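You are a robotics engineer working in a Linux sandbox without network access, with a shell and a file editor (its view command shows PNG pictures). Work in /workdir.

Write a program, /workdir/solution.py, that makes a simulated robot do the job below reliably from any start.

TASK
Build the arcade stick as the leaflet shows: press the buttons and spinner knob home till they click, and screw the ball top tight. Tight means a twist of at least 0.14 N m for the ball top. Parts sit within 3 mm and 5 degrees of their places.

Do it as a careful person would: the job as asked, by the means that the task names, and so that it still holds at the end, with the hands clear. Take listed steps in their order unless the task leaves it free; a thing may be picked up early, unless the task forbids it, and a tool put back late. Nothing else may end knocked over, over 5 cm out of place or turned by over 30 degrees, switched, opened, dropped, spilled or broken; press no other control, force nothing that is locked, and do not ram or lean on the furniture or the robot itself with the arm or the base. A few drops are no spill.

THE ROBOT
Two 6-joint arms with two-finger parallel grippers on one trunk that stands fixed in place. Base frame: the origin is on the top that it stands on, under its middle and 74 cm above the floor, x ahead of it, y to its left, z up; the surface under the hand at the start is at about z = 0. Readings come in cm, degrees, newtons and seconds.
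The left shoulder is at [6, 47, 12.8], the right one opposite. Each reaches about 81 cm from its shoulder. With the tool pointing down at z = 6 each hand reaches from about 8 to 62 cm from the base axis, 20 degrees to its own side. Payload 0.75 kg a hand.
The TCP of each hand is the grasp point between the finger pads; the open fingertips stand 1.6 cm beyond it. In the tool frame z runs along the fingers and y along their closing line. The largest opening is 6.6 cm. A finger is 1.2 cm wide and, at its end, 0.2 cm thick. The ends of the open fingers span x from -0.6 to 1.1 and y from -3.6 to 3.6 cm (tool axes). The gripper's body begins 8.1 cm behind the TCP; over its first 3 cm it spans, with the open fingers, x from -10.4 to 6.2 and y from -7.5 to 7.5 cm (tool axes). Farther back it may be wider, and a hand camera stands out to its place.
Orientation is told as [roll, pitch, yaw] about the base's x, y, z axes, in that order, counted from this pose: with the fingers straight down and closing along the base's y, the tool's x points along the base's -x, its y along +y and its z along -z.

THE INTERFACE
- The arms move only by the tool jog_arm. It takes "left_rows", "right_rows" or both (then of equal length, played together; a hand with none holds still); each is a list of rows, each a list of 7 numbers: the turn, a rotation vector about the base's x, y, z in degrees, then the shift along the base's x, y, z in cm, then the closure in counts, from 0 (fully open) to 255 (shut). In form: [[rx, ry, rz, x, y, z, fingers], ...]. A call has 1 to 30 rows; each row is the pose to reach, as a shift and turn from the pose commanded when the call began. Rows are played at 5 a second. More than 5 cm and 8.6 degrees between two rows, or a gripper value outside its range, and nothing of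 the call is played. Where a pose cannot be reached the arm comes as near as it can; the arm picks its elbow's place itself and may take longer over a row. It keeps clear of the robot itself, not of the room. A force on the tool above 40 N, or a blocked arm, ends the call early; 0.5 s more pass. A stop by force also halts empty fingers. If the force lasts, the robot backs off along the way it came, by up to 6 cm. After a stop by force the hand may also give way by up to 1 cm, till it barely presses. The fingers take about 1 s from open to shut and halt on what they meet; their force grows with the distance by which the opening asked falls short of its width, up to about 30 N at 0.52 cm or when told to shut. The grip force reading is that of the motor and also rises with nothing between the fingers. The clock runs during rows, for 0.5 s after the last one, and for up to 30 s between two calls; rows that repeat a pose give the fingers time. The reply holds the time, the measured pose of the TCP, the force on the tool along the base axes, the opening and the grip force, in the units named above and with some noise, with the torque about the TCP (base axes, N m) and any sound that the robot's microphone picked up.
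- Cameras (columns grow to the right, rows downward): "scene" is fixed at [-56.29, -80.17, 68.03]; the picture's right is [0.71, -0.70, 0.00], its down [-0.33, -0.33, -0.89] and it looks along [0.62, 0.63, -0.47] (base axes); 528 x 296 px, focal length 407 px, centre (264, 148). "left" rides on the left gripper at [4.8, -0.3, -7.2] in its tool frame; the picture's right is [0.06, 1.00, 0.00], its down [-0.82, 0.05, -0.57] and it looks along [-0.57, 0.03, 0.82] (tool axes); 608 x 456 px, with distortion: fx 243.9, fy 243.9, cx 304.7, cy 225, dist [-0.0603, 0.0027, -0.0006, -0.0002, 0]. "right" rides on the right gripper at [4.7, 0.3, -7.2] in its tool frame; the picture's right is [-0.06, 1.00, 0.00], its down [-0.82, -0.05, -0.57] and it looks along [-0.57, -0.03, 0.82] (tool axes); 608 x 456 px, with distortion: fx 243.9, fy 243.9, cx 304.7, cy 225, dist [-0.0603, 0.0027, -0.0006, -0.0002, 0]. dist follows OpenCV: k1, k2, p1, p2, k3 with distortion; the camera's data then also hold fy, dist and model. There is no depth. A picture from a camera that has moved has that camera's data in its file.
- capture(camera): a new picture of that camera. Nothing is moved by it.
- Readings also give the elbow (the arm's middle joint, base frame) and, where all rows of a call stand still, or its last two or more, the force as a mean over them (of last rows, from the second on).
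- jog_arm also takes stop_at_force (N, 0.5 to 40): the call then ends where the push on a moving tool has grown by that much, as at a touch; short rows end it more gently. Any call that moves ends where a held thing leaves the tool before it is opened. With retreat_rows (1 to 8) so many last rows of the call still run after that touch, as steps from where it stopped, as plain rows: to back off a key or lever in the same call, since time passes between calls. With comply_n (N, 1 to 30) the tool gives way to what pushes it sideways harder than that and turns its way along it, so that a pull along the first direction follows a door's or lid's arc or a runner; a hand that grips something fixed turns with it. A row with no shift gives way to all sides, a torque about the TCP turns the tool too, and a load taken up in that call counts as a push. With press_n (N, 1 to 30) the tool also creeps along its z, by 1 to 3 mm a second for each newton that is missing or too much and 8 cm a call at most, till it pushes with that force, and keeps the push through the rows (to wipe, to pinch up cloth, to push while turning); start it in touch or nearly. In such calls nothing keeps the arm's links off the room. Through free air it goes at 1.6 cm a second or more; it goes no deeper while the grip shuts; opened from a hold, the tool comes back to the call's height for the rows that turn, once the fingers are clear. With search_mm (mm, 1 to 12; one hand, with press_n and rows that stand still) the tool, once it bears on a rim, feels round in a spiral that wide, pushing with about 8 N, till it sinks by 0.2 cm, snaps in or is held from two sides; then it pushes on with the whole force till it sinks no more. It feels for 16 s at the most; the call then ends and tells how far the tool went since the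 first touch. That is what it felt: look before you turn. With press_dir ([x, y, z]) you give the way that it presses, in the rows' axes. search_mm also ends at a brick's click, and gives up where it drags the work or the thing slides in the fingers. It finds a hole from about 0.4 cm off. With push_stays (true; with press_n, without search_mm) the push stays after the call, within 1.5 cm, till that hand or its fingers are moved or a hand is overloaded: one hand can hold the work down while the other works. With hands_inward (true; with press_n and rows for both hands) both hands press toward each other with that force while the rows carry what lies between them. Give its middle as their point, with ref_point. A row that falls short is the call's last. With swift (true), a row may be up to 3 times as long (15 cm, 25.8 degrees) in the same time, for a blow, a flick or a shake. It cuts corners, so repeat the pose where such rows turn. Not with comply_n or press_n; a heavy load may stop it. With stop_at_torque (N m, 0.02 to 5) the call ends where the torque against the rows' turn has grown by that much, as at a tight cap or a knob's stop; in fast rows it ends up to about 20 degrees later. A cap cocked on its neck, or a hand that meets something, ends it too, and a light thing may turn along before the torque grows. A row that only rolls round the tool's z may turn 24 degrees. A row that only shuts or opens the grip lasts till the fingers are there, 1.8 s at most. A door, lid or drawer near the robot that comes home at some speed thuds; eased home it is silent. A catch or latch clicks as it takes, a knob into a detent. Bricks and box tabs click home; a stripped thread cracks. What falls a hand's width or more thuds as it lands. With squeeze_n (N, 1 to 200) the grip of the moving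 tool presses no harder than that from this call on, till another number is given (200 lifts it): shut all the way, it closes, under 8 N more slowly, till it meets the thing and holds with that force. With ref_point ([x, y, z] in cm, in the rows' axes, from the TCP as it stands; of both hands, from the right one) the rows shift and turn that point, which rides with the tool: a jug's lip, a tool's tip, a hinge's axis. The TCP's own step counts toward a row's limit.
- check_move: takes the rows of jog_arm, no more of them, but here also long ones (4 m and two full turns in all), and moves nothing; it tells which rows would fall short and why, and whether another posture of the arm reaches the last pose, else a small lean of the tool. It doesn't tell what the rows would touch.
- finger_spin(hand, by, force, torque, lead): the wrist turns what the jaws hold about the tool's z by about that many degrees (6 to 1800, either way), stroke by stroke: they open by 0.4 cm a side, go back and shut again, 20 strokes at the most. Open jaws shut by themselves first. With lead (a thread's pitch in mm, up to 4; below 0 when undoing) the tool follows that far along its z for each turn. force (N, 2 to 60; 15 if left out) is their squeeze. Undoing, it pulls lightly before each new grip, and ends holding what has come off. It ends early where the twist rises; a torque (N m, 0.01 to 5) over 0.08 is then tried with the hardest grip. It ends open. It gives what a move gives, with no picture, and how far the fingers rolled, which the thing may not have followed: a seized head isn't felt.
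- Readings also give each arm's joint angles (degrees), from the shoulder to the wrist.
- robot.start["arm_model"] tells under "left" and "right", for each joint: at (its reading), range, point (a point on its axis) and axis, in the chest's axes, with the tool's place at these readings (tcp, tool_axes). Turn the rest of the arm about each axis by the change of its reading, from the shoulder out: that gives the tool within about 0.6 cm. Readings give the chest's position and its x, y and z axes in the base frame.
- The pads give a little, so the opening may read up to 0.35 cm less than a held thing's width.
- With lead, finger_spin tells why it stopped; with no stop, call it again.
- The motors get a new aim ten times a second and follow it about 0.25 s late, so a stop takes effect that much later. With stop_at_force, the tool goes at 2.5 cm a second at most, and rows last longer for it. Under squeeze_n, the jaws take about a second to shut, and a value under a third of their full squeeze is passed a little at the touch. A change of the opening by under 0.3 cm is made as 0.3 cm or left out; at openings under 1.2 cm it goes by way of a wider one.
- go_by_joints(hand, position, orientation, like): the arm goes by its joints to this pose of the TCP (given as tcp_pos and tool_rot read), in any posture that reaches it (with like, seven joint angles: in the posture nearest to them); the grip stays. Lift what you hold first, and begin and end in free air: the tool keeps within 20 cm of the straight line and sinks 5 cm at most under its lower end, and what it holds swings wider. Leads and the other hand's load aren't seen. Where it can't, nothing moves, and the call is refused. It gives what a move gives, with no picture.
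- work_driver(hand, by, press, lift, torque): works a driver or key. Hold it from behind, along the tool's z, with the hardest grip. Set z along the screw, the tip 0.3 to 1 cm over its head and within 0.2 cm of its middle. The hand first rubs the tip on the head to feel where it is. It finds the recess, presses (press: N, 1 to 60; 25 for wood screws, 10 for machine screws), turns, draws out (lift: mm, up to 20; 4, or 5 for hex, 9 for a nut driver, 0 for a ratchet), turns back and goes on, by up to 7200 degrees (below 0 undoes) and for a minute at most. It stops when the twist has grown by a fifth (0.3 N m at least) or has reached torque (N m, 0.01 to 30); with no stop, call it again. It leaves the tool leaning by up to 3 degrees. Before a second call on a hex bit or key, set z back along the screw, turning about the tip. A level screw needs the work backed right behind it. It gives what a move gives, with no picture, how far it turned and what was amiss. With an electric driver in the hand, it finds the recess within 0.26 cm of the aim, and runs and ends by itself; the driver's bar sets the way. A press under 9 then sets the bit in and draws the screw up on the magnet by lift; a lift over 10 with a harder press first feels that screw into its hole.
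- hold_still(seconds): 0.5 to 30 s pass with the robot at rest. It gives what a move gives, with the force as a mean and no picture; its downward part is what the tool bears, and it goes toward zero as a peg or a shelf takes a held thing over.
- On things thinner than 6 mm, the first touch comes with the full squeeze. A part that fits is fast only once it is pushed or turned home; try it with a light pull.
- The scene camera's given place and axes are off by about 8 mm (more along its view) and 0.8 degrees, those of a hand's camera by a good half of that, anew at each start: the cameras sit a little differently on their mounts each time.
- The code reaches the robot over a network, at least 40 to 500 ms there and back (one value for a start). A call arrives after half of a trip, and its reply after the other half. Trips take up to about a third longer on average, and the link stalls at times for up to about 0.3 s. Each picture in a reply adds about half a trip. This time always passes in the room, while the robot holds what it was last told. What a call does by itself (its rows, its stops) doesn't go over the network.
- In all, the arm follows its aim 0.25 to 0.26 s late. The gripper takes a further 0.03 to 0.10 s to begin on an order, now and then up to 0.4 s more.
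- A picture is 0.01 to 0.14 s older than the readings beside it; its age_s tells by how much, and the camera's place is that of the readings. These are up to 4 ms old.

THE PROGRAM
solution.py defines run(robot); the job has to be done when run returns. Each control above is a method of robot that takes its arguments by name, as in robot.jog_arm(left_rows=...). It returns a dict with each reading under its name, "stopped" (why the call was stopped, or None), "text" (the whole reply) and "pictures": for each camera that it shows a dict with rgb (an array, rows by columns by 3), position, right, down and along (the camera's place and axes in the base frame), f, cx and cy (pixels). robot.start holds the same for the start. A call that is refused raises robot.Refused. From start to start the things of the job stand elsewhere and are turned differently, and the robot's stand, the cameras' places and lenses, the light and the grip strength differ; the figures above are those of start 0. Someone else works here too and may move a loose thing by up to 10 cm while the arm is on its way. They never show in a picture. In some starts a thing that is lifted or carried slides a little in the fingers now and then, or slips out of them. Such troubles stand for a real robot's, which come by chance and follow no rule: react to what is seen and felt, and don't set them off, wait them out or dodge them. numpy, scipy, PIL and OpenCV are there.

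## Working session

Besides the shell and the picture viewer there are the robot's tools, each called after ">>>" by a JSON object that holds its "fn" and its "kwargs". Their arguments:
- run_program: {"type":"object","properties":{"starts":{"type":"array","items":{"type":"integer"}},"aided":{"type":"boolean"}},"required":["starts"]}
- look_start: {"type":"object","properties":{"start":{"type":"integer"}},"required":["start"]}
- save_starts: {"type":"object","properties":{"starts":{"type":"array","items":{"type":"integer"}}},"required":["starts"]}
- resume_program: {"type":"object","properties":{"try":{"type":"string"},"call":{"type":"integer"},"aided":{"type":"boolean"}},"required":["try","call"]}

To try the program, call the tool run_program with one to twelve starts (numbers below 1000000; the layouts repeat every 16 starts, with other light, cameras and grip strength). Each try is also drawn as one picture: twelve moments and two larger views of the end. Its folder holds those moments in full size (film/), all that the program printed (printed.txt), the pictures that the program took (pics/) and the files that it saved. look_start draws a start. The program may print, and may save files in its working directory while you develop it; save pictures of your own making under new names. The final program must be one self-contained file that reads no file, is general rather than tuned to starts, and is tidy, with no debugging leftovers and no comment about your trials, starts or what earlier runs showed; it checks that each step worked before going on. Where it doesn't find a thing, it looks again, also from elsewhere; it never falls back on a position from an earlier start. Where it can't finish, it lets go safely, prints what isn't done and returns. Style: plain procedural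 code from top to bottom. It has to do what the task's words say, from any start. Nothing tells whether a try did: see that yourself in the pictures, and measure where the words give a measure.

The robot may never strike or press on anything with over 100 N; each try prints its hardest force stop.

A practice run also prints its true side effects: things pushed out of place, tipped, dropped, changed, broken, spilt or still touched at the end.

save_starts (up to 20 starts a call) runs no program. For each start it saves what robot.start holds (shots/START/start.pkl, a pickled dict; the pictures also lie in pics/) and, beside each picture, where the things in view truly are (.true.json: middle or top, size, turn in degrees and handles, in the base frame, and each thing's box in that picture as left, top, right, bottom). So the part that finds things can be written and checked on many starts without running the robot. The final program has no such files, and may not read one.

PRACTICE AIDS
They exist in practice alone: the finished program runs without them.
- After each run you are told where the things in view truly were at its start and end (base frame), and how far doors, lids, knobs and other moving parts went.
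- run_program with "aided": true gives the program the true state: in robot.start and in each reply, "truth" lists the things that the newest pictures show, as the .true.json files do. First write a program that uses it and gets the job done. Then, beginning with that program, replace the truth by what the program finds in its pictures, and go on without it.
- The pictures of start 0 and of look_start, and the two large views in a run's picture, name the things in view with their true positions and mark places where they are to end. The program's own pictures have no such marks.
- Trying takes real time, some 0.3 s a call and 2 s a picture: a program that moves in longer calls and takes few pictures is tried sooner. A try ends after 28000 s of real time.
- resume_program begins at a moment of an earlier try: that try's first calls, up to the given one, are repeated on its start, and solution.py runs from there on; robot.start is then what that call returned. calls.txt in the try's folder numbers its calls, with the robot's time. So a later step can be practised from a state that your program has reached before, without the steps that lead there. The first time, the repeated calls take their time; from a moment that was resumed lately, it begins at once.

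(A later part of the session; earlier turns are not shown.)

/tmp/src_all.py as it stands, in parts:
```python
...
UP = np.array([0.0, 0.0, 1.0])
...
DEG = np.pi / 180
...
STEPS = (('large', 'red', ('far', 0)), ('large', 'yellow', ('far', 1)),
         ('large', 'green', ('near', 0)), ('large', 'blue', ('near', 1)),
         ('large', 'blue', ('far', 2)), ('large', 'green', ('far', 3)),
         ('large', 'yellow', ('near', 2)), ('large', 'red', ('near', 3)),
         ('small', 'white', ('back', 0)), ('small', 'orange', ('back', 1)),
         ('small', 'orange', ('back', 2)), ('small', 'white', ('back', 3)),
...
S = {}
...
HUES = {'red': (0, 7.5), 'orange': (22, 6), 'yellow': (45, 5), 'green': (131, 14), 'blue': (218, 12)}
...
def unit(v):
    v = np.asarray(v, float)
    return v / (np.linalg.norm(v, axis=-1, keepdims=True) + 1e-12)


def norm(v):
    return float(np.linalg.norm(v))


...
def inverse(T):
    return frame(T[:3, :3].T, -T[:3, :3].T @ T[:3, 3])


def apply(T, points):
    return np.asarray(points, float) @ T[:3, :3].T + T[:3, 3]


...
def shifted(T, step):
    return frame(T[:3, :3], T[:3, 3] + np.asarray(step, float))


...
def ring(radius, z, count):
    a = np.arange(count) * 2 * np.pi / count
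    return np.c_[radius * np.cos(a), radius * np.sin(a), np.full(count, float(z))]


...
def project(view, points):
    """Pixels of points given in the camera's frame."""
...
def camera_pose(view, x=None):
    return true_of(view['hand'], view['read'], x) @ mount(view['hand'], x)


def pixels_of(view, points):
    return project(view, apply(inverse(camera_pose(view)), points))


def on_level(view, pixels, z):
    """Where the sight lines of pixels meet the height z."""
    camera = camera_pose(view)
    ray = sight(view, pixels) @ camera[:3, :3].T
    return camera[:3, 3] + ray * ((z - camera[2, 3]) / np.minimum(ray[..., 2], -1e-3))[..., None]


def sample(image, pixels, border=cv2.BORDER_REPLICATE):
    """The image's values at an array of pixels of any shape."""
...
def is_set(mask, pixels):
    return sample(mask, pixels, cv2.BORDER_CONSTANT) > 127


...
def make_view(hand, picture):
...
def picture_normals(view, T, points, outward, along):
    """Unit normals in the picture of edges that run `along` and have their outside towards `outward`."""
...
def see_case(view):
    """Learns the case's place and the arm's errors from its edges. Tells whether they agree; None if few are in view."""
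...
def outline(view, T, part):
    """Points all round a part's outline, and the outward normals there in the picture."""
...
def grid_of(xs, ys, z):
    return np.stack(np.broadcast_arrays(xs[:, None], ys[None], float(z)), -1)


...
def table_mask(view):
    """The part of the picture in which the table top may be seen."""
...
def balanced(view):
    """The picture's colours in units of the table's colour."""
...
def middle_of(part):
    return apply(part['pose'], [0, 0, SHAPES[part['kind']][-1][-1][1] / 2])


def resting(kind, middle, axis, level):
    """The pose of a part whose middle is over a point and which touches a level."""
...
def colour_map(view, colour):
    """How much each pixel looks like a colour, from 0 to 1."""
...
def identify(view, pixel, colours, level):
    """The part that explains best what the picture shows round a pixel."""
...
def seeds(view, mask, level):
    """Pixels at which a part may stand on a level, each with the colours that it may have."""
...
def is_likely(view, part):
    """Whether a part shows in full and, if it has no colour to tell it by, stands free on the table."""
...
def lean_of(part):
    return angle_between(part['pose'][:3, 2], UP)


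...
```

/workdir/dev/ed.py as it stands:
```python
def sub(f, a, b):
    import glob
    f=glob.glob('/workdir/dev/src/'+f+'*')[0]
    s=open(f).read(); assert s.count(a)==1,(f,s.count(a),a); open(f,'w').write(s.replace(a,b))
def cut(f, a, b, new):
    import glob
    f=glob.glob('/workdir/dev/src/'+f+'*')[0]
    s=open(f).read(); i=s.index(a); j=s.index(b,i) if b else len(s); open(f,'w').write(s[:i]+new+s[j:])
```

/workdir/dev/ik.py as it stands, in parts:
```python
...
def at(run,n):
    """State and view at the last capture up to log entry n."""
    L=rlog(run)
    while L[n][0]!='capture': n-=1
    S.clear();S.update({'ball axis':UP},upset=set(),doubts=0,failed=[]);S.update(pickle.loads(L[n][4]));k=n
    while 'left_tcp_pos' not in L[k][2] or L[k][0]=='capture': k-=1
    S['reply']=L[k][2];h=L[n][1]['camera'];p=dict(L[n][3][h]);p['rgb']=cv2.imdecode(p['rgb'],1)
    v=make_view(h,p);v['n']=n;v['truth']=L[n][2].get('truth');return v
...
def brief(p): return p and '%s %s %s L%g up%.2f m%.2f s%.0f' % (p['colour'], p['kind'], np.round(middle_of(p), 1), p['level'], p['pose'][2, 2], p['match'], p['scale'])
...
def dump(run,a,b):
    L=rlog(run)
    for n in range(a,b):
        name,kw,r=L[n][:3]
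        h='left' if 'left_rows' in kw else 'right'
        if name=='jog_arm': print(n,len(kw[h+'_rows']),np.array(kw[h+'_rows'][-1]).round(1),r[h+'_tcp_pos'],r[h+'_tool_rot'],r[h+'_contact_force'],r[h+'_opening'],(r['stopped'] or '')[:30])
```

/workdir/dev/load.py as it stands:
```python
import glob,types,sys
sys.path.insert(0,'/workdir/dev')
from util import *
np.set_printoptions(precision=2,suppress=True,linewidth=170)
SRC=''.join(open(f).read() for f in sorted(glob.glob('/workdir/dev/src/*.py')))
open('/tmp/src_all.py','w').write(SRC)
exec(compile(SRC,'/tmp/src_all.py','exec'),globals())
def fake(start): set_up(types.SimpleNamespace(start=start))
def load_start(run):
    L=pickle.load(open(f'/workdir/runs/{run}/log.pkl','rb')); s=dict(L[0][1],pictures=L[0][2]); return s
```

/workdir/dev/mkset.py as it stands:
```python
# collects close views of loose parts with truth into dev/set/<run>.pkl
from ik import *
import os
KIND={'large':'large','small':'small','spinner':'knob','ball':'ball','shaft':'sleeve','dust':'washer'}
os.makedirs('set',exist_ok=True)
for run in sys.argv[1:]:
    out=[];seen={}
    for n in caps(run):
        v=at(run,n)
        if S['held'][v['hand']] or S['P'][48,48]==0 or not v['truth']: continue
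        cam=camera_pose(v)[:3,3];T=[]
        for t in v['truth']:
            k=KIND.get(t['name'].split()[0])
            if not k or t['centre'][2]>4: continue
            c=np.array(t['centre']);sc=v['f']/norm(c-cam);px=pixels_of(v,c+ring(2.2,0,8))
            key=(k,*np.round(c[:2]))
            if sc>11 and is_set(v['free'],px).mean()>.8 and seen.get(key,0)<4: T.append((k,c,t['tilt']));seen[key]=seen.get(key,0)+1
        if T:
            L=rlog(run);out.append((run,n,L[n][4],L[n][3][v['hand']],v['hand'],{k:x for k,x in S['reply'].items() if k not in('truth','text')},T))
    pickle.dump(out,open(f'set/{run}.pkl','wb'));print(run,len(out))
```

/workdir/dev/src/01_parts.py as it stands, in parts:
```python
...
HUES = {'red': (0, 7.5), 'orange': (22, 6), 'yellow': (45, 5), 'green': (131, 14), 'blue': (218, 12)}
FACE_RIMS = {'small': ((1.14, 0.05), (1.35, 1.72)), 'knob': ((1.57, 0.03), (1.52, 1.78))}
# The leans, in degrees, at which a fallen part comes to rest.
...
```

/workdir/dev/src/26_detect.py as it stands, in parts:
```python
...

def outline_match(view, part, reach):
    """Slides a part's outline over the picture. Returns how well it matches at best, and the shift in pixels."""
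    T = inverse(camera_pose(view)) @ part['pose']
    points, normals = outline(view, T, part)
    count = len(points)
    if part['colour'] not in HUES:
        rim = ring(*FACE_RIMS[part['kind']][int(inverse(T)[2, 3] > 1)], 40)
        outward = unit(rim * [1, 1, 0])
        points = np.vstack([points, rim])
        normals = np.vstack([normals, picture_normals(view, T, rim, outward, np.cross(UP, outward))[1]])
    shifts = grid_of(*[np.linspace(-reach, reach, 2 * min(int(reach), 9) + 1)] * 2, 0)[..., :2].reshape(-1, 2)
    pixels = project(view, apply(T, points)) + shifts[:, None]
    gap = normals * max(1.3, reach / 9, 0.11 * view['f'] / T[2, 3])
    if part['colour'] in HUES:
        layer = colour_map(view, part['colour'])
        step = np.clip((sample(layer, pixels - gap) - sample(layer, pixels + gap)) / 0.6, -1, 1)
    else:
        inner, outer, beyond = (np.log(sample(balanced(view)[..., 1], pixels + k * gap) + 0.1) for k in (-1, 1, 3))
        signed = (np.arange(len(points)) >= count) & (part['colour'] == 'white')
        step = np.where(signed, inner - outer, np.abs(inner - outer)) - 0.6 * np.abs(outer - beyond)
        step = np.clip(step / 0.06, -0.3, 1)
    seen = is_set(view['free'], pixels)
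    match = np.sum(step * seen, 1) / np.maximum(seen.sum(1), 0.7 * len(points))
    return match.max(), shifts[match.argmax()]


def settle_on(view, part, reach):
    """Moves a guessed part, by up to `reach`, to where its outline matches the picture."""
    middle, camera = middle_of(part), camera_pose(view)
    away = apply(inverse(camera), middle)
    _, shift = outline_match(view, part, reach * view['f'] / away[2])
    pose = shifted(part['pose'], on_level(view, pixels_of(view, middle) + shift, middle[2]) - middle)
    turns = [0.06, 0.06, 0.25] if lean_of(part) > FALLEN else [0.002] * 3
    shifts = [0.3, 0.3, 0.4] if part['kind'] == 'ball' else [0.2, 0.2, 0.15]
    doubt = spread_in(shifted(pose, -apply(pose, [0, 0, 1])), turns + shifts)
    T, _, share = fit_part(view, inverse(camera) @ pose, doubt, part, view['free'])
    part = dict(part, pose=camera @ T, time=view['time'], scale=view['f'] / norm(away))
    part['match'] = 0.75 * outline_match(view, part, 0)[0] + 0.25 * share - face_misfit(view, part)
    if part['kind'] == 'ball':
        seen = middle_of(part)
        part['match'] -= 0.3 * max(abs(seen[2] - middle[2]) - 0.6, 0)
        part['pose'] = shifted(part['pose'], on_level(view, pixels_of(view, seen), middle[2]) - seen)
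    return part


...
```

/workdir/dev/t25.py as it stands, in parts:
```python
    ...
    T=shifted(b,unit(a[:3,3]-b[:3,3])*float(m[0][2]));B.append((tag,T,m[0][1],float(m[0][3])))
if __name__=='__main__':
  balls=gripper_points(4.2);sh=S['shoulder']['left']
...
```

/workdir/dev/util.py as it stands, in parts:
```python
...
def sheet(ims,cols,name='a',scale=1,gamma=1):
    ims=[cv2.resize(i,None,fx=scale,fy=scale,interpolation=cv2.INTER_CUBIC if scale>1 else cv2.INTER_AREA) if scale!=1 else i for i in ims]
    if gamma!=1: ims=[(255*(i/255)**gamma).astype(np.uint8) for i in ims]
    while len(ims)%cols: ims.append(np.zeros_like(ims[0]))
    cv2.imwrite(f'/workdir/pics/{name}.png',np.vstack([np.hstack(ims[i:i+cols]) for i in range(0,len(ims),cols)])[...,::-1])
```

View /workdir/pics/a.png

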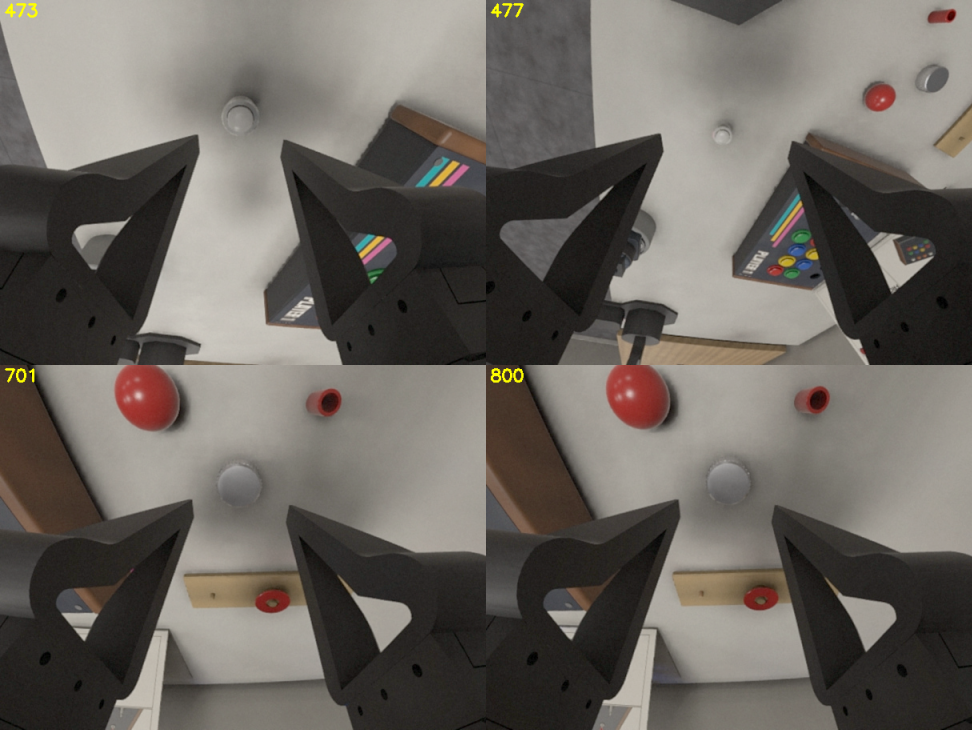

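```bash
cd /workdir/dev; R=$(cd ../runs; ls -d 025_* 022_*); (echo $R | tr ' ' '\n' | xargs -P2 -n1 python mkset.py) | tr '\n' ' '
cat > t24.py <<'EOF'
from ik import *
def cases(pat='*'):
    for f in sorted(glob.glob(f'/workdir/dev/set/{pat}.pkl')):
        for run,n,st,p,h,reply,T in pickle.load(open(f,'rb')):
            S.clear();S.update({'ball axis':UP},upset=set(),doubts=0,failed=[]);S.update(pickle.loads(st));S['reply']=reply
            S['fitted']={k:x for k,x in S['fitted'].items() if x['colour'] in HUES and x['colour']!='red'}
            v=make_view(h,dict(p,rgb=cv2.imdecode(p['rgb'],1)));v['n']=n;v['run']=run
            yield v,T
def crop(v,c,size=140,w=3.0):
    px=pixels_of(v,c);k=w*v['f']/apply(inverse(camera_pose(v)),c)[2];s=size/2/k
    M=np.array([[s,0,size/2-s*px[0]],[0,s,size/2-s*px[1]]]);im=cv2.warpAffine(v['rgb'],M,(size,size),flags=cv2.INTER_CUBIC)
    return (255*(im/255)**.7).astype(np.uint8)
def one(pat):
    out=[]
    for v,T in cases(pat):
        sd=None
        for k,c,tilt in T:
            if ONLY and k not in ONLY: continue
            if sd is None: see_case(v);sd=seeds(v,table_mask(v),0)
            px,col=min(sd,key=lambda s:norm(s[0]-pixels_of(v,c)),default=(None,None))
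            far=px is None or norm(on_level(v,px,c[2])-c)>2.8
            if far: px,col=pixels_of(v,c),('white','grey')
            S['upset']={(a,b) for a,b,_ in STEPS} if UPSET or tilt>20 else set()
            p=identify(v,px,col,0)
            ok=p and p['kind']==k and (k=='ball' or abs(lean_of(p)/DEG-tilt)<(25 if tilt else 14)) and is_likely(v,p)
            out.append((ok,(k,p and p['colour']),p and p['match'],'%s %d %s %d%s -> %s %s'%(v['run'][2:].replace('start',''),v['n'],k,tilt,' noseed'*far,brief(p),p and is_likely(v,p)),None if ok else crop(v,c),far))
    return out
UPSET='-u' in sys.argv;ONLY=[a for a in sys.argv[1:] if a[0]!='-']
if __name__=='__main__':
    import multiprocessing,os
    res=sum(multiprocessing.Pool(2).map(one,[f[:-4] for f in sorted(os.listdir('set'))],1),[]);ims=[];worst={}
    for ok,key,m,text,im,far in res:
        if ok: worst.setdefault(key,[]).append(m)
        else:
            if len(ims)<40: print(len(ims),text)
            cv2.putText(im,str(len(ims)),(2,14),0,.5,(255,255,0));ims.append(im)
    print(len(res)-len(ims),'good',len(ims),'bad',sum(r[5] for r in res),'noseed',{k[0]+k[1][0]:np.round(np.percentile(x,[0,10,50]),2).tolist() for k,x in worst.items()})
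    if ims: sheet(ims[:40],10)
EOF
export OMP_NUM_THREADS=1 OPENBLAS_NUM_THREADS=1; time python t24.py
```

```text
022_start1 19 022_start10 27 022_start14 22 022_start4 23 025_start32 26 025_start34 19 025_start35 15 025_start37 19 025_start38 20 025_start39 18 025_start40 27 025_start41 20 025_start43 30 025_start44 32 025_start45 15 025_start47 22 0 0_1 416 small 0 -> grey knob [15.8  2.3  0.9] L0 up1.00 m0.55 s13 True
1 0_1 497 small 143 -> orange small [51.9  8.6  1.3] L0 up0.11 m0.81 s18 True
2 5_32 277 large 180 -> green large [ 26.9 -22.    1.4] L0 up-0.82 m0.85 s23 True
3 5_32 282 large 180 -> white small [ 26.4 -21.8   1.5] L0 up1.00 m0.80 s19 False
4 5_32 588 small 0 -> white small [10.9 29.4  1.4] L0 up1.00 m0.70 s17 False
5 5_35 551 sleeve 0 noseed -> grey knob [ 0.7 28.2  0.9] L0 up1.00 m0.38 s15 False
6 5_37 351 small 0 -> grey knob [36.1 24.   0.9] L0 up1.00 m0.51 s17 True
7 5_37 502 small 0 -> grey knob [16.5  2.3  0.9] L0 up1.00 m0.48 s17 True
8 5_38 480 small 0 -> grey knob [10.2 -5.9  0.9] L0 up1.00 m0.47 s17 False
9 5_38 484 small 0 -> grey knob [ 9.9 -6.   0.9] L0 up1.00 m0.44 s16 False
10 5_39 433 sleeve 0 -> red sleeve [33.9 50.9  1.3] L0 up1.00 m0.86 s13 False
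11 5_40 496 small 0 -> grey knob [31.9 41.5  0.9] L0 up1.00 m0.48 s16 True
12 5_40 662 washer 0 noseed -> grey knob [43.7 37.7  0.9] L0 up1.00 m0.51 s10 False
13 5_40 787 knob 0 -> grey knob [35.7 31.7  0.9] L0 up1.00 m0.44 s16 False
14 5_43 378 small 0 -> grey knob [ 7.6 12.   0.9] L0 up1.00 m0.44 s16 False
15 5_43 380 small 0 -> grey knob [18.3 31.3  0.9] L0 up1.00 m0.47 s17 True
16 5_43 443 small 0 -> grey knob [12.2 -3.8  0.9] L0 up1.00 m0.44 s17 False
17 5_43 446 small 0 -> grey knob [12.  -3.9  1. ] L0 up1.00 m0.38 s17 False
18 5_43 516 small 0 -> grey knob [ 7.5 12.1  0.8] L0 up1.00 m0.50 s14 True
19 5_43 554 sleeve 0 noseed -> grey knob [12.7 16.8  0.9] L0 up1.00 m0.29 s16 False
20 5_43 728 sleeve 0 noseed -> grey knob [11.5 18.1  0.9] L0 up1.00 m0.36 s14 False
21 5_44 50 large 0 -> yellow large [ 24.9 -33.5   1.6] L0 up0.07 m0.41 s15 False
22 5_44 473 small 0 -> white small [11.6 24.8  1.3] L0 up-0.80 m0.47 s16 True
23 5_44 475 small 0 -> grey knob [12.1 25.7  0.8] L0 up1.00 m0.32 s17 False
24 5_44 659 knob 0 -> grey knob [34.5 39.7  1.6] L0 up-0.03 m0.41 s16 False
25 5_44 673 knob 0 -> grey knob [35.3 39.9  0.9] L0 up1.00 m0.54 s16 False
26 5_44 687 knob 0 -> grey knob [34.8 39.9  0.9] L0 up1.00 m0.43 s16 False
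27 5_44 701 knob 0 -> grey knob [35.1 40.   1.7] L0 up-0.02 m0.35 s17 False
28 5_47 428 small 0 -> grey knob [20.4 27.5  0.9] L0 up1.00 m0.40 s17 False
29 5_47 656 knob 0 -> grey knob [12.7 27.1  1.6] L0 up0.01 m0.42 s18 False
580 good 30 bad 4 noseed {'larger': [0.79, 0.82, 0.88], 'largey': [0.7, 0.84, 0.93], 'largeg': [0.65, 0.76, 0.87], 'largeb': [0.6, 0.75, 0.9], 'smallw': [0.47, 0.61, 0.8], 'smallo': [0.76, 0.84, 0.9], 'knobg': [0.49, 0.58, 0.66], 'washerr': [0.92, 0.99, 1.0], 'ballr': [0.8, 0.85, 0.9], 'sleever': [0.73, 0.8, 0.85]}
real	1m5.082s
user	2m4.738s
sys	0m0.480s
```

View /workdir/pics/a.png

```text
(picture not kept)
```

```bash
cd /workdir/dev; cat > t30.py <<'EOF'
# cache of neutral close views: balanced crop, camera etc.
from t24 import *
import os
out=[]
for v,T in cases():
    sd=None
    for k,c,tilt in T:
        if k not in('small','knob') or tilt>10: continue
        if sd is None: see_case(v);sd=seeds(v,table_mask(v),0)
        px,col=min(sd,key=lambda s:norm(s[0]-pixels_of(v,c)),default=(None,None))
        if px is not None and col[0] in HUES and norm(on_level(v,px,c[2])-c)<2: continue
        out.append((dict((a,b) for a,b in v.items() if a not in HUES and a not in('image',)),dict(S),k,c,px))
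        out[-1][0]['balanced']=v['balanced'].astype(np.float16)
pickle.dump(out,open('neutral.pkl','wb'));print(len(out),sum(o[2]=='knob' for o in out))
EOF
python t30.py; cat > t31.py <<'EOF'
from t24 import *
def neutral():
    for v,st,k,c,px in pickle.load(open('neutral.pkl','rb')):
        S.clear();S.update(st);v['balanced']=v['balanced'].astype(np.float32);v['image']=cv2.GaussianBlur(v['rgb'].astype(np.float32),(0,0),.7)
        yield v,k,c,px
if __name__=='__main__':
    ims=[];offs=[]
    for v,k,c,px in neutral():
        offs.append(norm(on_level(v,px,c[2])-c))
        if (v['run'][-2:],v['n']) in(('44',659),('44',701),('47',656),('40',787),('44',473),('43',443),('t1',416),('38',480)):
            im=crop(v,c,260,2.6).astype(np.float32);lo,hi=np.percentile(im,[1,99]);im=np.clip((im-lo)/(hi-lo)*255,0,255).astype(np.uint8);ims.append(im);print(v['run'],v['n'],k,round(offs[-1],1))
    print(np.percentile(offs,[50,80,90,97]));sheet(ims,5)
EOF
python t31.py
```

```text
133 44
020_start1 416 small 1.0
025_start38 480 small 0.7
025_start40 787 knob 1.7
025_start43 443 small 0.7
025_start44 473 small 0.9
025_start44 659 knob 1.2
025_start44 701 knob 1.2
025_start47 656 knob 0.9
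[0.88 1.32 1.48 1.84]
```

View /workdir/pics/a.png

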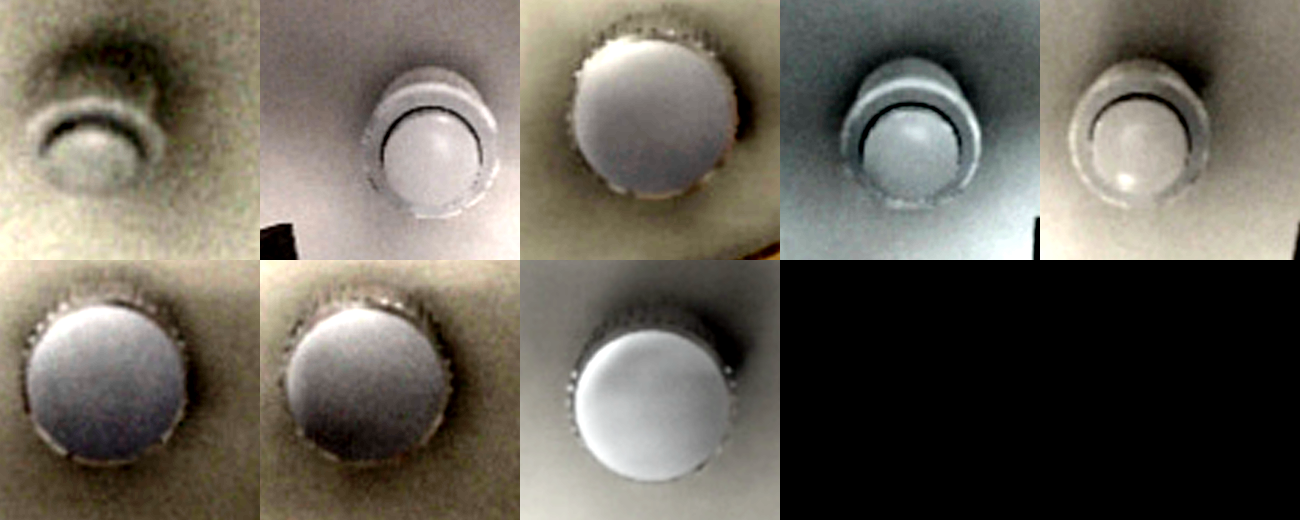

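```bash
cd /workdir/dev; cp -r src src_025; python - <<'EOF'
from ed import *
sub('01',"FACE_RIMS = {'small': ((1.14, 0.05), (1.35, 1.72)), 'knob': ((1.57, 0.03), (1.52, 1.78))}",
"""# The rings that show on the parts without a colour, seen from below and from above.
FACE_RIMS = {'small': (((1.14, 0.05),), ((1.33, 1.82), (0.97, 2.1))), 'knob': (((1.57, 0.03),), ((1.5, 1.79),) * 2)}""")
cut('26','def outline_match','def settle_on','''def edge_map(view):
    """For each pixel, the tensor of the fine steps in shade: xx, xy and yy."""
    if 'edges' not in view:
        shade = cv2.GaussianBlur(np.log(balanced(view) + 0.1), (0, 0), BLUR)
        down, right = np.gradient(shade - cv2.GaussianBlur(shade, (0, 0), 4), axis=(0, 1))
        tensor = np.stack([right * right, right * down, down * down], -1).mean(2)
        view['edges'] = cv2.GaussianBlur(tensor, (0, 0), 0.7)
    return view['edges']


def edge_along(view, pixels, normals):
    """How clearly an edge with these normals runs through the pixels, from -1 to 1."""
    xx, xy, yy = np.moveaxis(sample(edge_map(view), pixels), -1, 0)
    across = np.abs(normals[:, 0] ** 2 * xx + 2 * normals[:, 0] * normals[:, 1] * xy + normals[:, 1] ** 2 * yy)
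    return (np.sqrt(across) - np.sqrt(np.abs(xx + yy - across))) / (np.sqrt(xx + yy) + FLOOR)


def outline_match(view, part, reach):
    """Slides a part's outline over the picture. Returns how well it matches at best, and the shift in pixels."""
    T = inverse(camera_pose(view)) @ part['pose']
    points, normals = outline(view, T, part)
    coloured = part['colour'] in HUES
    if not coloured:
        rims = np.vstack([ring(*rim, 40) for rim in FACE_RIMS[part['kind']][int(inverse(T)[2, 3] > 1)]])
        outward = unit(rims * [1, 1, 0])
        points = np.vstack([points, rims])
        normals = np.vstack([normals, picture_normals(view, T, rims, outward, np.cross(UP, outward))[1]])
    shifts = grid_of(*[np.linspace(-reach, reach, 2 * min(int(reach), 9 if coloured else 24) + 1)] * 2, 0)[..., :2].reshape(-1, 2)
    pixels = project(view, apply(T, points)) + shifts[:, None]
    if coloured:
        layer, gap = colour_map(view, part['colour']), normals * max(1.3, reach / 9, 0.11 * view['f'] / T[2, 3])
        step = np.clip((sample(layer, pixels - gap) - sample(layer, pixels + gap)) / 0.6, -1, 1)
    else:
        step = GAIN * edge_along(view, pixels, normals)
    seen = is_set(view['free'], pixels)
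    match = np.sum(step * seen, 1) / np.maximum(seen.sum(1), 0.7 * len(points))
    return match.max(), shifts[match.argmax()]


BLUR, FLOOR, GAIN = 0.6, 0.004, 1.6


''')
EOF
cat > t32.py <<'EOF'
from t31 import *
G=identify.__globals__
D=[(v,dict(S),k,c,px) for v,k,c,px in neutral()]
def guess(v,kind,px):
    part=dict(kind=kind,colour='white' if kind=='small' else 'grey',level=0,pose=resting(kind,[0,0,0],UP,0));m=middle_of(part)
    return dict(part,pose=shifted(part['pose'],on_level(v,px,m[2])-m))
for B,F in ((.3,.004),(.6,.002),(.6,.004),(.9,.002)):
    G['BLUR'],G['FLOOR']=B,F;R=[]
    for v,st,k,c,px in D:
        S.clear();S.update(st);v.pop('edges',0);sc=v['f']/norm(c-camera_pose(v)[:3,3])
        m={kind:outline_match(v,guess(v,kind,px),1.7*sc)[0] for kind in('small','knob')}
        q=pixels_of(v,c+[3.5,-3.5,0]);bg=outline_match(v,guess(v,k,q),1.0*sc)[0]
        R.append((k=='knob',m[k],m[k]-m['knob' if k=='small' else 'small'],bg))
    R=np.array(R)
    print(B,F,*['%s own %s margin %s'%(k,np.percentile(R[R[:,0]==i,1],[0,10,50]),np.percentile(R[R[:,0]==i,2],[0,5,50])) for i,k in enumerate(('small','knob'))],'bg',np.percentile(R[:,3],[50,90,100]))
EOF
export OMP_NUM_THREADS=1 OPENBLAS_NUM_THREADS=1; time python t32.py
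```

```text
0.3 0.004 small own [0.61 0.81 0.93] margin [0.09 0.12 0.3 ] knob own [0.57 0.66 0.82] margin [-0.18 -0.12  0.02] bg [0.2  0.4  0.78]
0.6 0.002 small own [0.63 0.86 0.97] margin [0.02 0.06 0.26] knob own [0.66 0.74 0.9 ] margin [-0.15 -0.09  0.03] bg [0.23 0.43 0.84]
0.6 0.004 small own [0.62 0.81 0.93] margin [0.07 0.09 0.28] knob own [0.62 0.71 0.85] margin [-0.17 -0.08  0.03] bg [0.2  0.4  0.81]
0.9 0.002 small own [0.64 0.85 0.98] margin [-0.01  0.03  0.23] knob own [0.7  0.79 0.94] margin [-0.14 -0.06  0.05] bg [0.22 0.43 0.86]
real	0m28.443s
user	0m29.080s
sys	0m1.279s
```

```bash
cd /workdir/dev; ls; wc -l src/*.py; cat src/00_head.py src/01_parts.py src/10_geometry.py
```

```text
an1.py
an2.py
an3.py
an4.py
ba.pkl
ba.py
base.py
devlog.py
e1.py
e2.py
e3.py
ed.py
err.py
err2.py
fing.py
ik.py
lay.pkl
lay.py
load.py
mk.sh
mkset.py
neutral.pkl
prof.py
res.py
set
sm
src
src_025
sy
t1.py
t10.py
t11.py
t12.py
t13.py
t14.py
t15.py
t16.py
t17.py
t18.py
t19.py
t2.py
t20.py
t21.py
t22.py
t23.py
t24.py
t25.py
t26.py
t27.py
t28.py
t29.py
t3.py
t30.py
t31.py
t32.py
t4.py
t5.py
t6.py
t7.py
t8.py
t9.py
util.py
x10.py
x11.py
x12.py
x4.py
x5.py
x6.py
x7.py
x8.py
x9.py
xcommon.py
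   52 src/00_head.py
   48 src/01_parts.py
  229 src/10_geometry.py
  278 src/20_vision.py
   57 src/22_outline.py
   85 src/24_room.py
  268 src/26_detect.py
  197 src/28_plan.py
  173 src/30_motion.py
   95 src/40_look.py
  328 src/50_work.py
 1810 total
"""Builds the arcade stick as its leaflet shows. Lengths are in cm, angles in radians."""
import re

import cv2
import numpy as np
from scipy import ndimage
from scipy.spatial.transform import Rotation

HANDS = ('left', 'right')
UP = np.array([0.0, 0.0, 1.0])
DOWN = np.diag([-1.0, 1.0, -1.0])
DEG = np.pi / 180

# The filter's state holds for each arm: joint offsets (6), sag (3), a shift (3), the camera mount's error (6)
# and an error that belongs to the present posture (6); then the case's x, y and yaw.
SLOT = {'left': slice(0, 24), 'right': slice(24, 48), 'case': slice(48, 51)}
ARM_SD = ([1 * DEG] * 3 + [3 * DEG] * 3 + [0.5 * DEG] * 3 + [0.2, 0.2, 0.4] + [0.35 * DEG] * 3 + [0.6] * 3
          + [0.08 * DEG] * 3 + [0.04] * 3)
STIFFNESS = np.array([43, 265, 227, 10, 37, 10.0])

PANEL_Z = 5.5
COLUMNS = (-0.8, 2.8, 6.5, 10.2)
HOLES = {**{('near', k): (u, v) for k, (u, v) in enumerate(zip(COLUMNS, (-3.7, -2.3, -2.3, -2.9)))},
         **{('far', k): (u, v) for k, (u, v) in enumerate(zip(COLUMNS, (0.2, 1.6, 1.6, 1.0)))},
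         **{('back', k): (u, 7.0) for k, u in enumerate(COLUMNS)}}
STICK, SPINNER = (-9.8, -1.2), (-10.5, 6.6)

# The leaflet's steps in their order: the part, its colour and its place.
STEPS = (('large', 'red', ('far', 0)), ('large', 'yellow', ('far', 1)),
         ('large', 'green', ('near', 0)), ('large', 'blue', ('near', 1)),
         ('large', 'blue', ('far', 2)), ('large', 'green', ('far', 3)),
         ('large', 'yellow', ('near', 2)), ('large', 'red', ('near', 3)),
         ('small', 'white', ('back', 0)), ('small', 'orange', ('back', 1)),
         ('small', 'orange', ('back', 2)), ('small', 'white', ('back', 3)),
         ('knob', 'grey', 'knob'), ('sleeve', 'red', 'sleeve'), ('washer', 'red', 'washer'), ('ball', 'red', 'ball'))
# Where the left hand looks round from, mirrored for the right: bearing, radius, height, roll and tilt.
SURVEY = ((25, 18, 27, 0, 0), (20, 33, 29, 0, 10), (-15, 42, 29, 0, 10), (-40, 30, 29, 0, 55), (-45, 46, 29, 0, 15),
          (-60, 44, 29, 70, 0), (-65, 44, 29, -70, 0), (-95, 30, 27, 0, 0), (-65, 20, 27, 0, 0), (-25, 26, 27, 0, 0))

S = {}


STRIPES = ((-6.755, 3.52, (1, 0, 0.4)), (-7.775, 2.05, (1, 0.7, -0.2)), (-8.778, 0.61, (-0.3, 1, 0.8)))
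LETTER_EDGES = (((5.52, -8.6), (5.52, -6.9), (-1, 0), 6), ((13.32, -8.6), (13.32, -6.9), (1, 0), 6),
                ((5.7, -6.715), (6.1, -6.715), (0, 1), 3), ((6.95, -8.87), (7.4, -8.87), (0, -1), 3))
FINGER_EDGES = (((1.31, 1.13, -0.57), (0.92, 0.25, 1.43), (1, 1, 0), 14),
                ((0.64, 0.0, 1.59), (0.15, 0.0, 1.6), (0, -1, 1), 6),
                ((-0.18, 0.02, 1.37), (-1.63, 0.42, -2.54), (-1, -1, 0), 14))
FINGER_SHADOW = (((-0.1, 0, 1.6), (0.9, 0, 1.6), (0.9, 0.2, 1.6), (1.65, 1.9, -2.3), (2.2, 1.6, -3.4), (2.3, 5.5, -3.6),
                  (0, 9, -6.5), (-3.4, 0.7, -7)),)


# Each part is a body of revolution: convex pieces, each a list of (radius, height over the part's foot).
SHAPES = {
    'large': (((1.42, 0), (1.46, 0.1), (1.45, 1.6)), ((1.665, 1.62), (1.665, 1.72), (1.55, 1.96)),
              ((1.25, 2.0), (1.25, 2.25), (1.06, 2.38), (0.5, 2.5))),
    'small': (((1.12, 0), (1.17, 0.1), (1.15, 1.6)), ((1.365, 1.62), (1.365, 1.75), (1.25, 1.96)),
              ((0.96, 2.0), (0.96, 2.25), (0.78, 2.39), (0.4, 2.5))),
    'knob': (((1.54, 0), (1.62, 0.1), (1.62, 1.62), (1.49, 1.8)),),
    'sleeve': (((0.64, 0), (0.64, 2.55)),),
    'washer': (((1.88, 0), (1.87, 0.19)),),
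    'ball': (tuple((1.75 * np.sin(a), 1.55 - 1.75 * np.cos(a)) for a in np.linspace(0.483, 3.05, 19)),)}
COLOURS = {'red': (1, 0.2, 0.18), 'orange': (1, 0.5, 0.1), 'yellow': (1, 0.8, 0.12), 'green': (0.2, 1, 0.35),
           'blue': (0.2, 0.42, 1), 'white': (1, 1, 1), 'grey': (1, 1, 1)}


HUES = {'red': (0, 7.5), 'orange': (22, 6), 'yellow': (45, 5), 'green': (131, 14), 'blue': (218, 12)}
# The rings that show on the parts without a colour, seen from below and from above.
FACE_RIMS = {'small': (((1.14, 0.05),), ((1.33, 1.82), (0.97, 2.1))), 'knob': (((1.57, 0.03),), ((1.5, 1.79),) * 2)}
# The leans, in degrees, at which a fallen part comes to rest.
FALLS = {'large': (83, 148, 180), 'small': (83, 143, 180), 'knob': (90, 180), 'sleeve': (90,)}
CLICKING = ('large', 'small', 'knob')
PEG_Z = 2.0
CLOSE = 12
TIGHT, PITCH, STROKE = 0.25, 1.0, 120
FALLEN = 14 * DEG

# How a part is held: the height on its axis that the pads take, how far beyond the TCP that lies,
# and the opening to take it, to let it go and as it reads while it is held.
GRIPS = {'large': dict(height=1.75, depth=1.15, take=4.8, leave=3.9, width=3.15),
         'small': dict(height=1.75, depth=1.15, take=4.2, leave=3.3, width=2.55),
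         'knob': dict(height=1.1, depth=1.1, take=4.8, leave=3.9, width=3.08),
         'sleeve': dict(height=1.7, depth=1.1, take=3.0, leave=2.2, width=1.22),
         'washer': dict(height=0.1, depth=1.0, take=5.4, leave=4.6, width=3.65),
         'ball': dict(height=1.55, depth=0.75, take=5.0, leave=4.4, width=3.3)}

# Heights of a part's foot over the panel: where it meets its seat, where it has entered,
# where the fingers let it go and where it is home.
SEATS = {'large': dict(mouth=0, entered=-0.7, free=-1.15, home=-1.62),
         'small': dict(mouth=0, entered=-0.7, free=-1.15, home=-1.62),
         'knob': dict(mouth=1.5, entered=1.3, free=0.9, home=0.4),
         'sleeve': dict(mouth=3.6, entered=3.1, free=0.7, home=0.1),
         'washer': dict(mouth=2.65, entered=2.25, free=0.7, home=0.1),
         'ball': dict(mouth=3.6, entered=3.35, free=3.0, home=2.75)}

LEAFLET_LEAN = 60 * DEG
# The leaflet's print in rough: a shade and the corners of its patch, to the right of the middle and up the page.
LEAFLET_PRINT = ((0.2, (-16, 4.2, -14, 9.1, -4.2, 6.5, -6.2, 1.7)), (0.2, (4.7, 1.7, 15.5, 1.7, 15.5, 8.3, 4.7, 8.3)),
                 (0.2, (-19.7, 21.3, -17.8, 25, -10.6, 23, -12, 19.3)), (0.6, (-19.5, 28, 0.4, 28, 0.4, 30, -19.5, 30)),
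                 (0.55, (-10, 18.8, 19.6, 18.8, 19.6, 24.5, -10, 24.5)), (0.7, (-18, 10.5, 20, 10.5, 20, 15, -18, 15)))
# ---------------------------------------------------------------- geometry

def unit(v):
    v = np.asarray(v, float)
    return v / (np.linalg.norm(v, axis=-1, keepdims=True) + 1e-12)


def norm(v):
    return float(np.linalg.norm(v))


def wrap(angle):
    return (angle + np.pi) % (2 * np.pi) - np.pi


def turn(rotvec):
    return cv2.Rodrigues(np.asarray(rotvec, float))[0]


def rotvec(R):
    return Rotation.from_matrix(R).as_rotvec()


def spin(angle):
    return turn([0, 0, angle])


def swing(a, b):
    """The least rotation that takes direction a to direction b."""
    a, b = unit(a), unit(b)
    axis = np.cross(a, b)
    if norm(axis) < 1e-9 and a @ b < 0:
        return turn(np.pi * unit(np.cross(a, [0.6, 0.8, 0.01])))
    return turn(unit(axis) * np.arctan2(norm(axis), a @ b))


def angle_between(a, b):
    return float(np.arccos(np.clip(unit(a) @ unit(b), -1, 1)))


def frame(R=None, p=(0, 0, 0)):
    T = np.eye(4)
    if R is not None:
        T[:3, :3] = R
    T[:3, 3] = p
    return T


def inverse(T):
    return frame(T[:3, :3].T, -T[:3, :3].T @ T[:3, 3])


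def apply(T, points):
    return np.asarray(points, float) @ T[:3, :3].T + T[:3, 3]


def offset(x):
    return frame(turn(x[:3]), x[3:])


def offset_of(T):
    return np.r_[rotvec(T[:3, :3]), T[:3, 3]]


def spread_in(T, doubts):
    """The covariance of the pose T, whose errors are independent turns and shifts in the frame that T is given in."""
    back = T[:3, :3].T
    A = np.block([[back, np.zeros((3, 3))], [back @ np.cross(np.eye(3), T[:3, 3]).T, back]])
    return A @ np.diag(np.square(doubts)) @ A.T


def shifted(T, step):
    return frame(T[:3, :3], T[:3, 3] + np.asarray(step, float))


def raised(T, height):
    return shifted(T, [0, 0, height])


def ring(radius, z, count):
    a = np.arange(count) * 2 * np.pi / count
    return np.c_[radius * np.cos(a), radius * np.sin(a), np.full(count, float(z))]


# ---------------------------------------------------------------- arm model

def joint_axes(hand, T):
    """Axes of the six joints and points on them, for the tool pose T."""
    shoulder = S['shoulder'][hand]
    upper, fore, palm = S['links']
    wrist = T[:3, 3] - palm * T[:3, 2]
    reach = wrist - shoulder
    span = min(norm(reach), upper + fore - 1e-3)
    side = unit(np.cross(UP, reach))
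    lift = np.arccos(np.clip((upper ** 2 + span ** 2 - fore ** 2) / (2 * upper * span), -1, 1))
    elbow = shoulder + upper * turn(-side * lift) @ unit(reach)
    forearm = unit(wrist - elbow)
    axes = np.array([UP, side, side, forearm, unit(np.cross(forearm, T[:3, 2])), T[:3, 2]])
    return axes, np.array([shoulder, shoulder, elbow, wrist, wrist, wrist])


def true_of(hand, read, x=None):
    """Where the tool truly is when its pose reads as `read`."""
    x = (S['x'] if x is None else x)[SLOT[hand]]
    axes, points = joint_axes(hand, read)
    errors = x[:6].copy()
    for k, joint in enumerate((1, 2, 4)):
        lever = np.cross(read[:3, 3] - points[joint], -UP) @ axes[joint]
        errors[joint] += x[6 + k] * lever / 50
    T = read
    for axis, point, error in zip(axes[::-1], points[::-1], errors[::-1]):
        R = turn(axis * error)
        T = frame(R, point - R @ point) @ T
    return shifted(T, x[9:12]) @ offset(x[18:24])


def read_of(hand, T):
    """The reading at which the tool truly is at T."""
    read = T
    for _ in range(4):
        got = true_of(hand, read)
        read = frame(T[:3, :3] @ got[:3, :3].T @ read[:3, :3], read[:3, 3] + T[:3, 3] - got[:3, 3])
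    return read


def mount(hand, x=None):
    """The hand camera's pose in the tool frame."""
    x = (S['x'] if x is None else x)[SLOT[hand]]
    nominal = S['mount'][hand]
    return frame(turn(x[12:15]) @ nominal[:3, :3], nominal[:3, 3] + x[15:18])


def case_pose(x=None):
    """The middle of the panel's face: x to the player's right, y away from the player."""
    x = (S['x'] if x is None else x)[SLOT['case']]
    return frame(spin(x[2]), [x[0], x[1], PANEL_Z])


def seat_pose(place, height):
    """The pose of a part that stands on the axis of its place, with its foot so high over the panel."""
    return case_pose() @ frame(None, [*HOLES.get(place, SPINNER if place == 'knob' else STICK), height])


def read_pose(hand):
    reply = S['reply']
    R = Rotation.from_euler('xyz', reply[hand + '_tool_rot'], degrees=True).as_matrix() @ DOWN
    return frame(R, reply[hand + '_tcp_pos'])


def tool_pose(hand):
    return true_of(hand, read_pose(hand))


def picture_pose(picture):
    u, _, vt = np.linalg.svd(np.array([picture['right'], picture['down'], picture['along']]).T)
    return frame(u @ vt, picture['position'])


def set_up(robot):
    S.clear()
    S.update(robot=robot, reply=robot.start, x=np.zeros(51), P=np.diag(np.square(ARM_SD * 2 + [0, 0, 0])),
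             shoulder={}, mount={}, last_seen={}, grip={}, held={}, fitted={}, parts=[],
             leaflet=None, board=None, heard='', busy='right', upset=set(), doubts=0, failed=[])
    S['ball axis'] = UP
    S['table colour'] = {hand: np.full(3, 140.0) for hand in HANDS}
    for hand in HANDS:
        model = robot.start['arm_model'][hand]
        points = np.array(model['point'])
        S['shoulder'][hand] = points[1] + robot.start['chest position']
        S['links'] = norm(points[3] - points[1]), norm(points[5] - points[3]), norm(model['tcp'] - points[5])
        S['mount'][hand] = inverse(read_pose(hand)) @ picture_pose(robot.start['pictures'][hand])
        S['last_seen'][hand] = read_pose(hand)
        S['grip'][hand] = 0
        S['held'][hand] = None


# ---------------------------------------------------------------- self-calibration (a Kalman filter)

def slopes(predict, x):
    """How the pose given by predict(x) changes with each element of x."""
    back = inverse(predict(x))
    H = np.zeros((6, len(x)))
    for k in np.flatnonzero(np.diag(S['P']) > 0):
        D = back @ predict(x + 1e-5 * (np.arange(len(x)) == k))
        H[:, k] = np.r_[D[2, 1], D[0, 2], D[1, 0], D[:3, 3]] / 1e-5
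    return H


def pose_spread(predict):
    H = slopes(predict, S['x'])
    return H @ S['P'] @ H.T + np.diag(np.square([3e-4] * 3 + [0.01] * 3))


def learn(predict, seen, before, after):
    """Takes in that a pose, expected with covariance `before`, was seen with covariance `after`."""
    x = S['x']
    for _ in range(3):
        H = slopes(predict, x)
        spread = H @ S['P'] @ H.T + np.diag(np.square([3e-4] * 3 + [0.01] * 3))
        gain = S['P'] @ H.T @ np.linalg.inv(spread)
        x = S['x'] + gain @ (offset_of(inverse(predict(x)) @ seen) + H @ (x - S['x']))
    information = np.linalg.inv(after) - np.linalg.inv(before)
    P = S['P'] - gain @ (spread - np.linalg.inv(np.linalg.inv(spread) + information)) @ gain.T
    S['x'], S['P'] = x, (P + P.T) / 2


def forget_local_error(hand, read):
    """The part of the error that belongs to one posture fades as the hand moves on."""
    step = offset_of(inverse(S['last_seen'][hand]) @ read)
    keep = 0.9 * np.exp(-norm(step[3:]) / 15 - norm(step[:3]))
    S['last_seen'][hand] = read
    local = np.arange(51)[SLOT[hand]][18:]
    S['x'][local] *= keep
    S['P'][local] *= keep
    S['P'][:, local] *= keep
    S['P'][local, local] += (1 - keep ** 2) * np.square(ARM_SD[18:])


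def doubt_case(shift, angle):
    where = np.arange(51)[SLOT['case']]
    S['P'][where, where] += np.square([shift, shift, angle])




def place_case(where):
    S['x'][SLOT['case']] = where
    S['P'][SLOT['case']] = S['P'][:, SLOT['case']] = 0
    doubt_case(3, 0.1)
```

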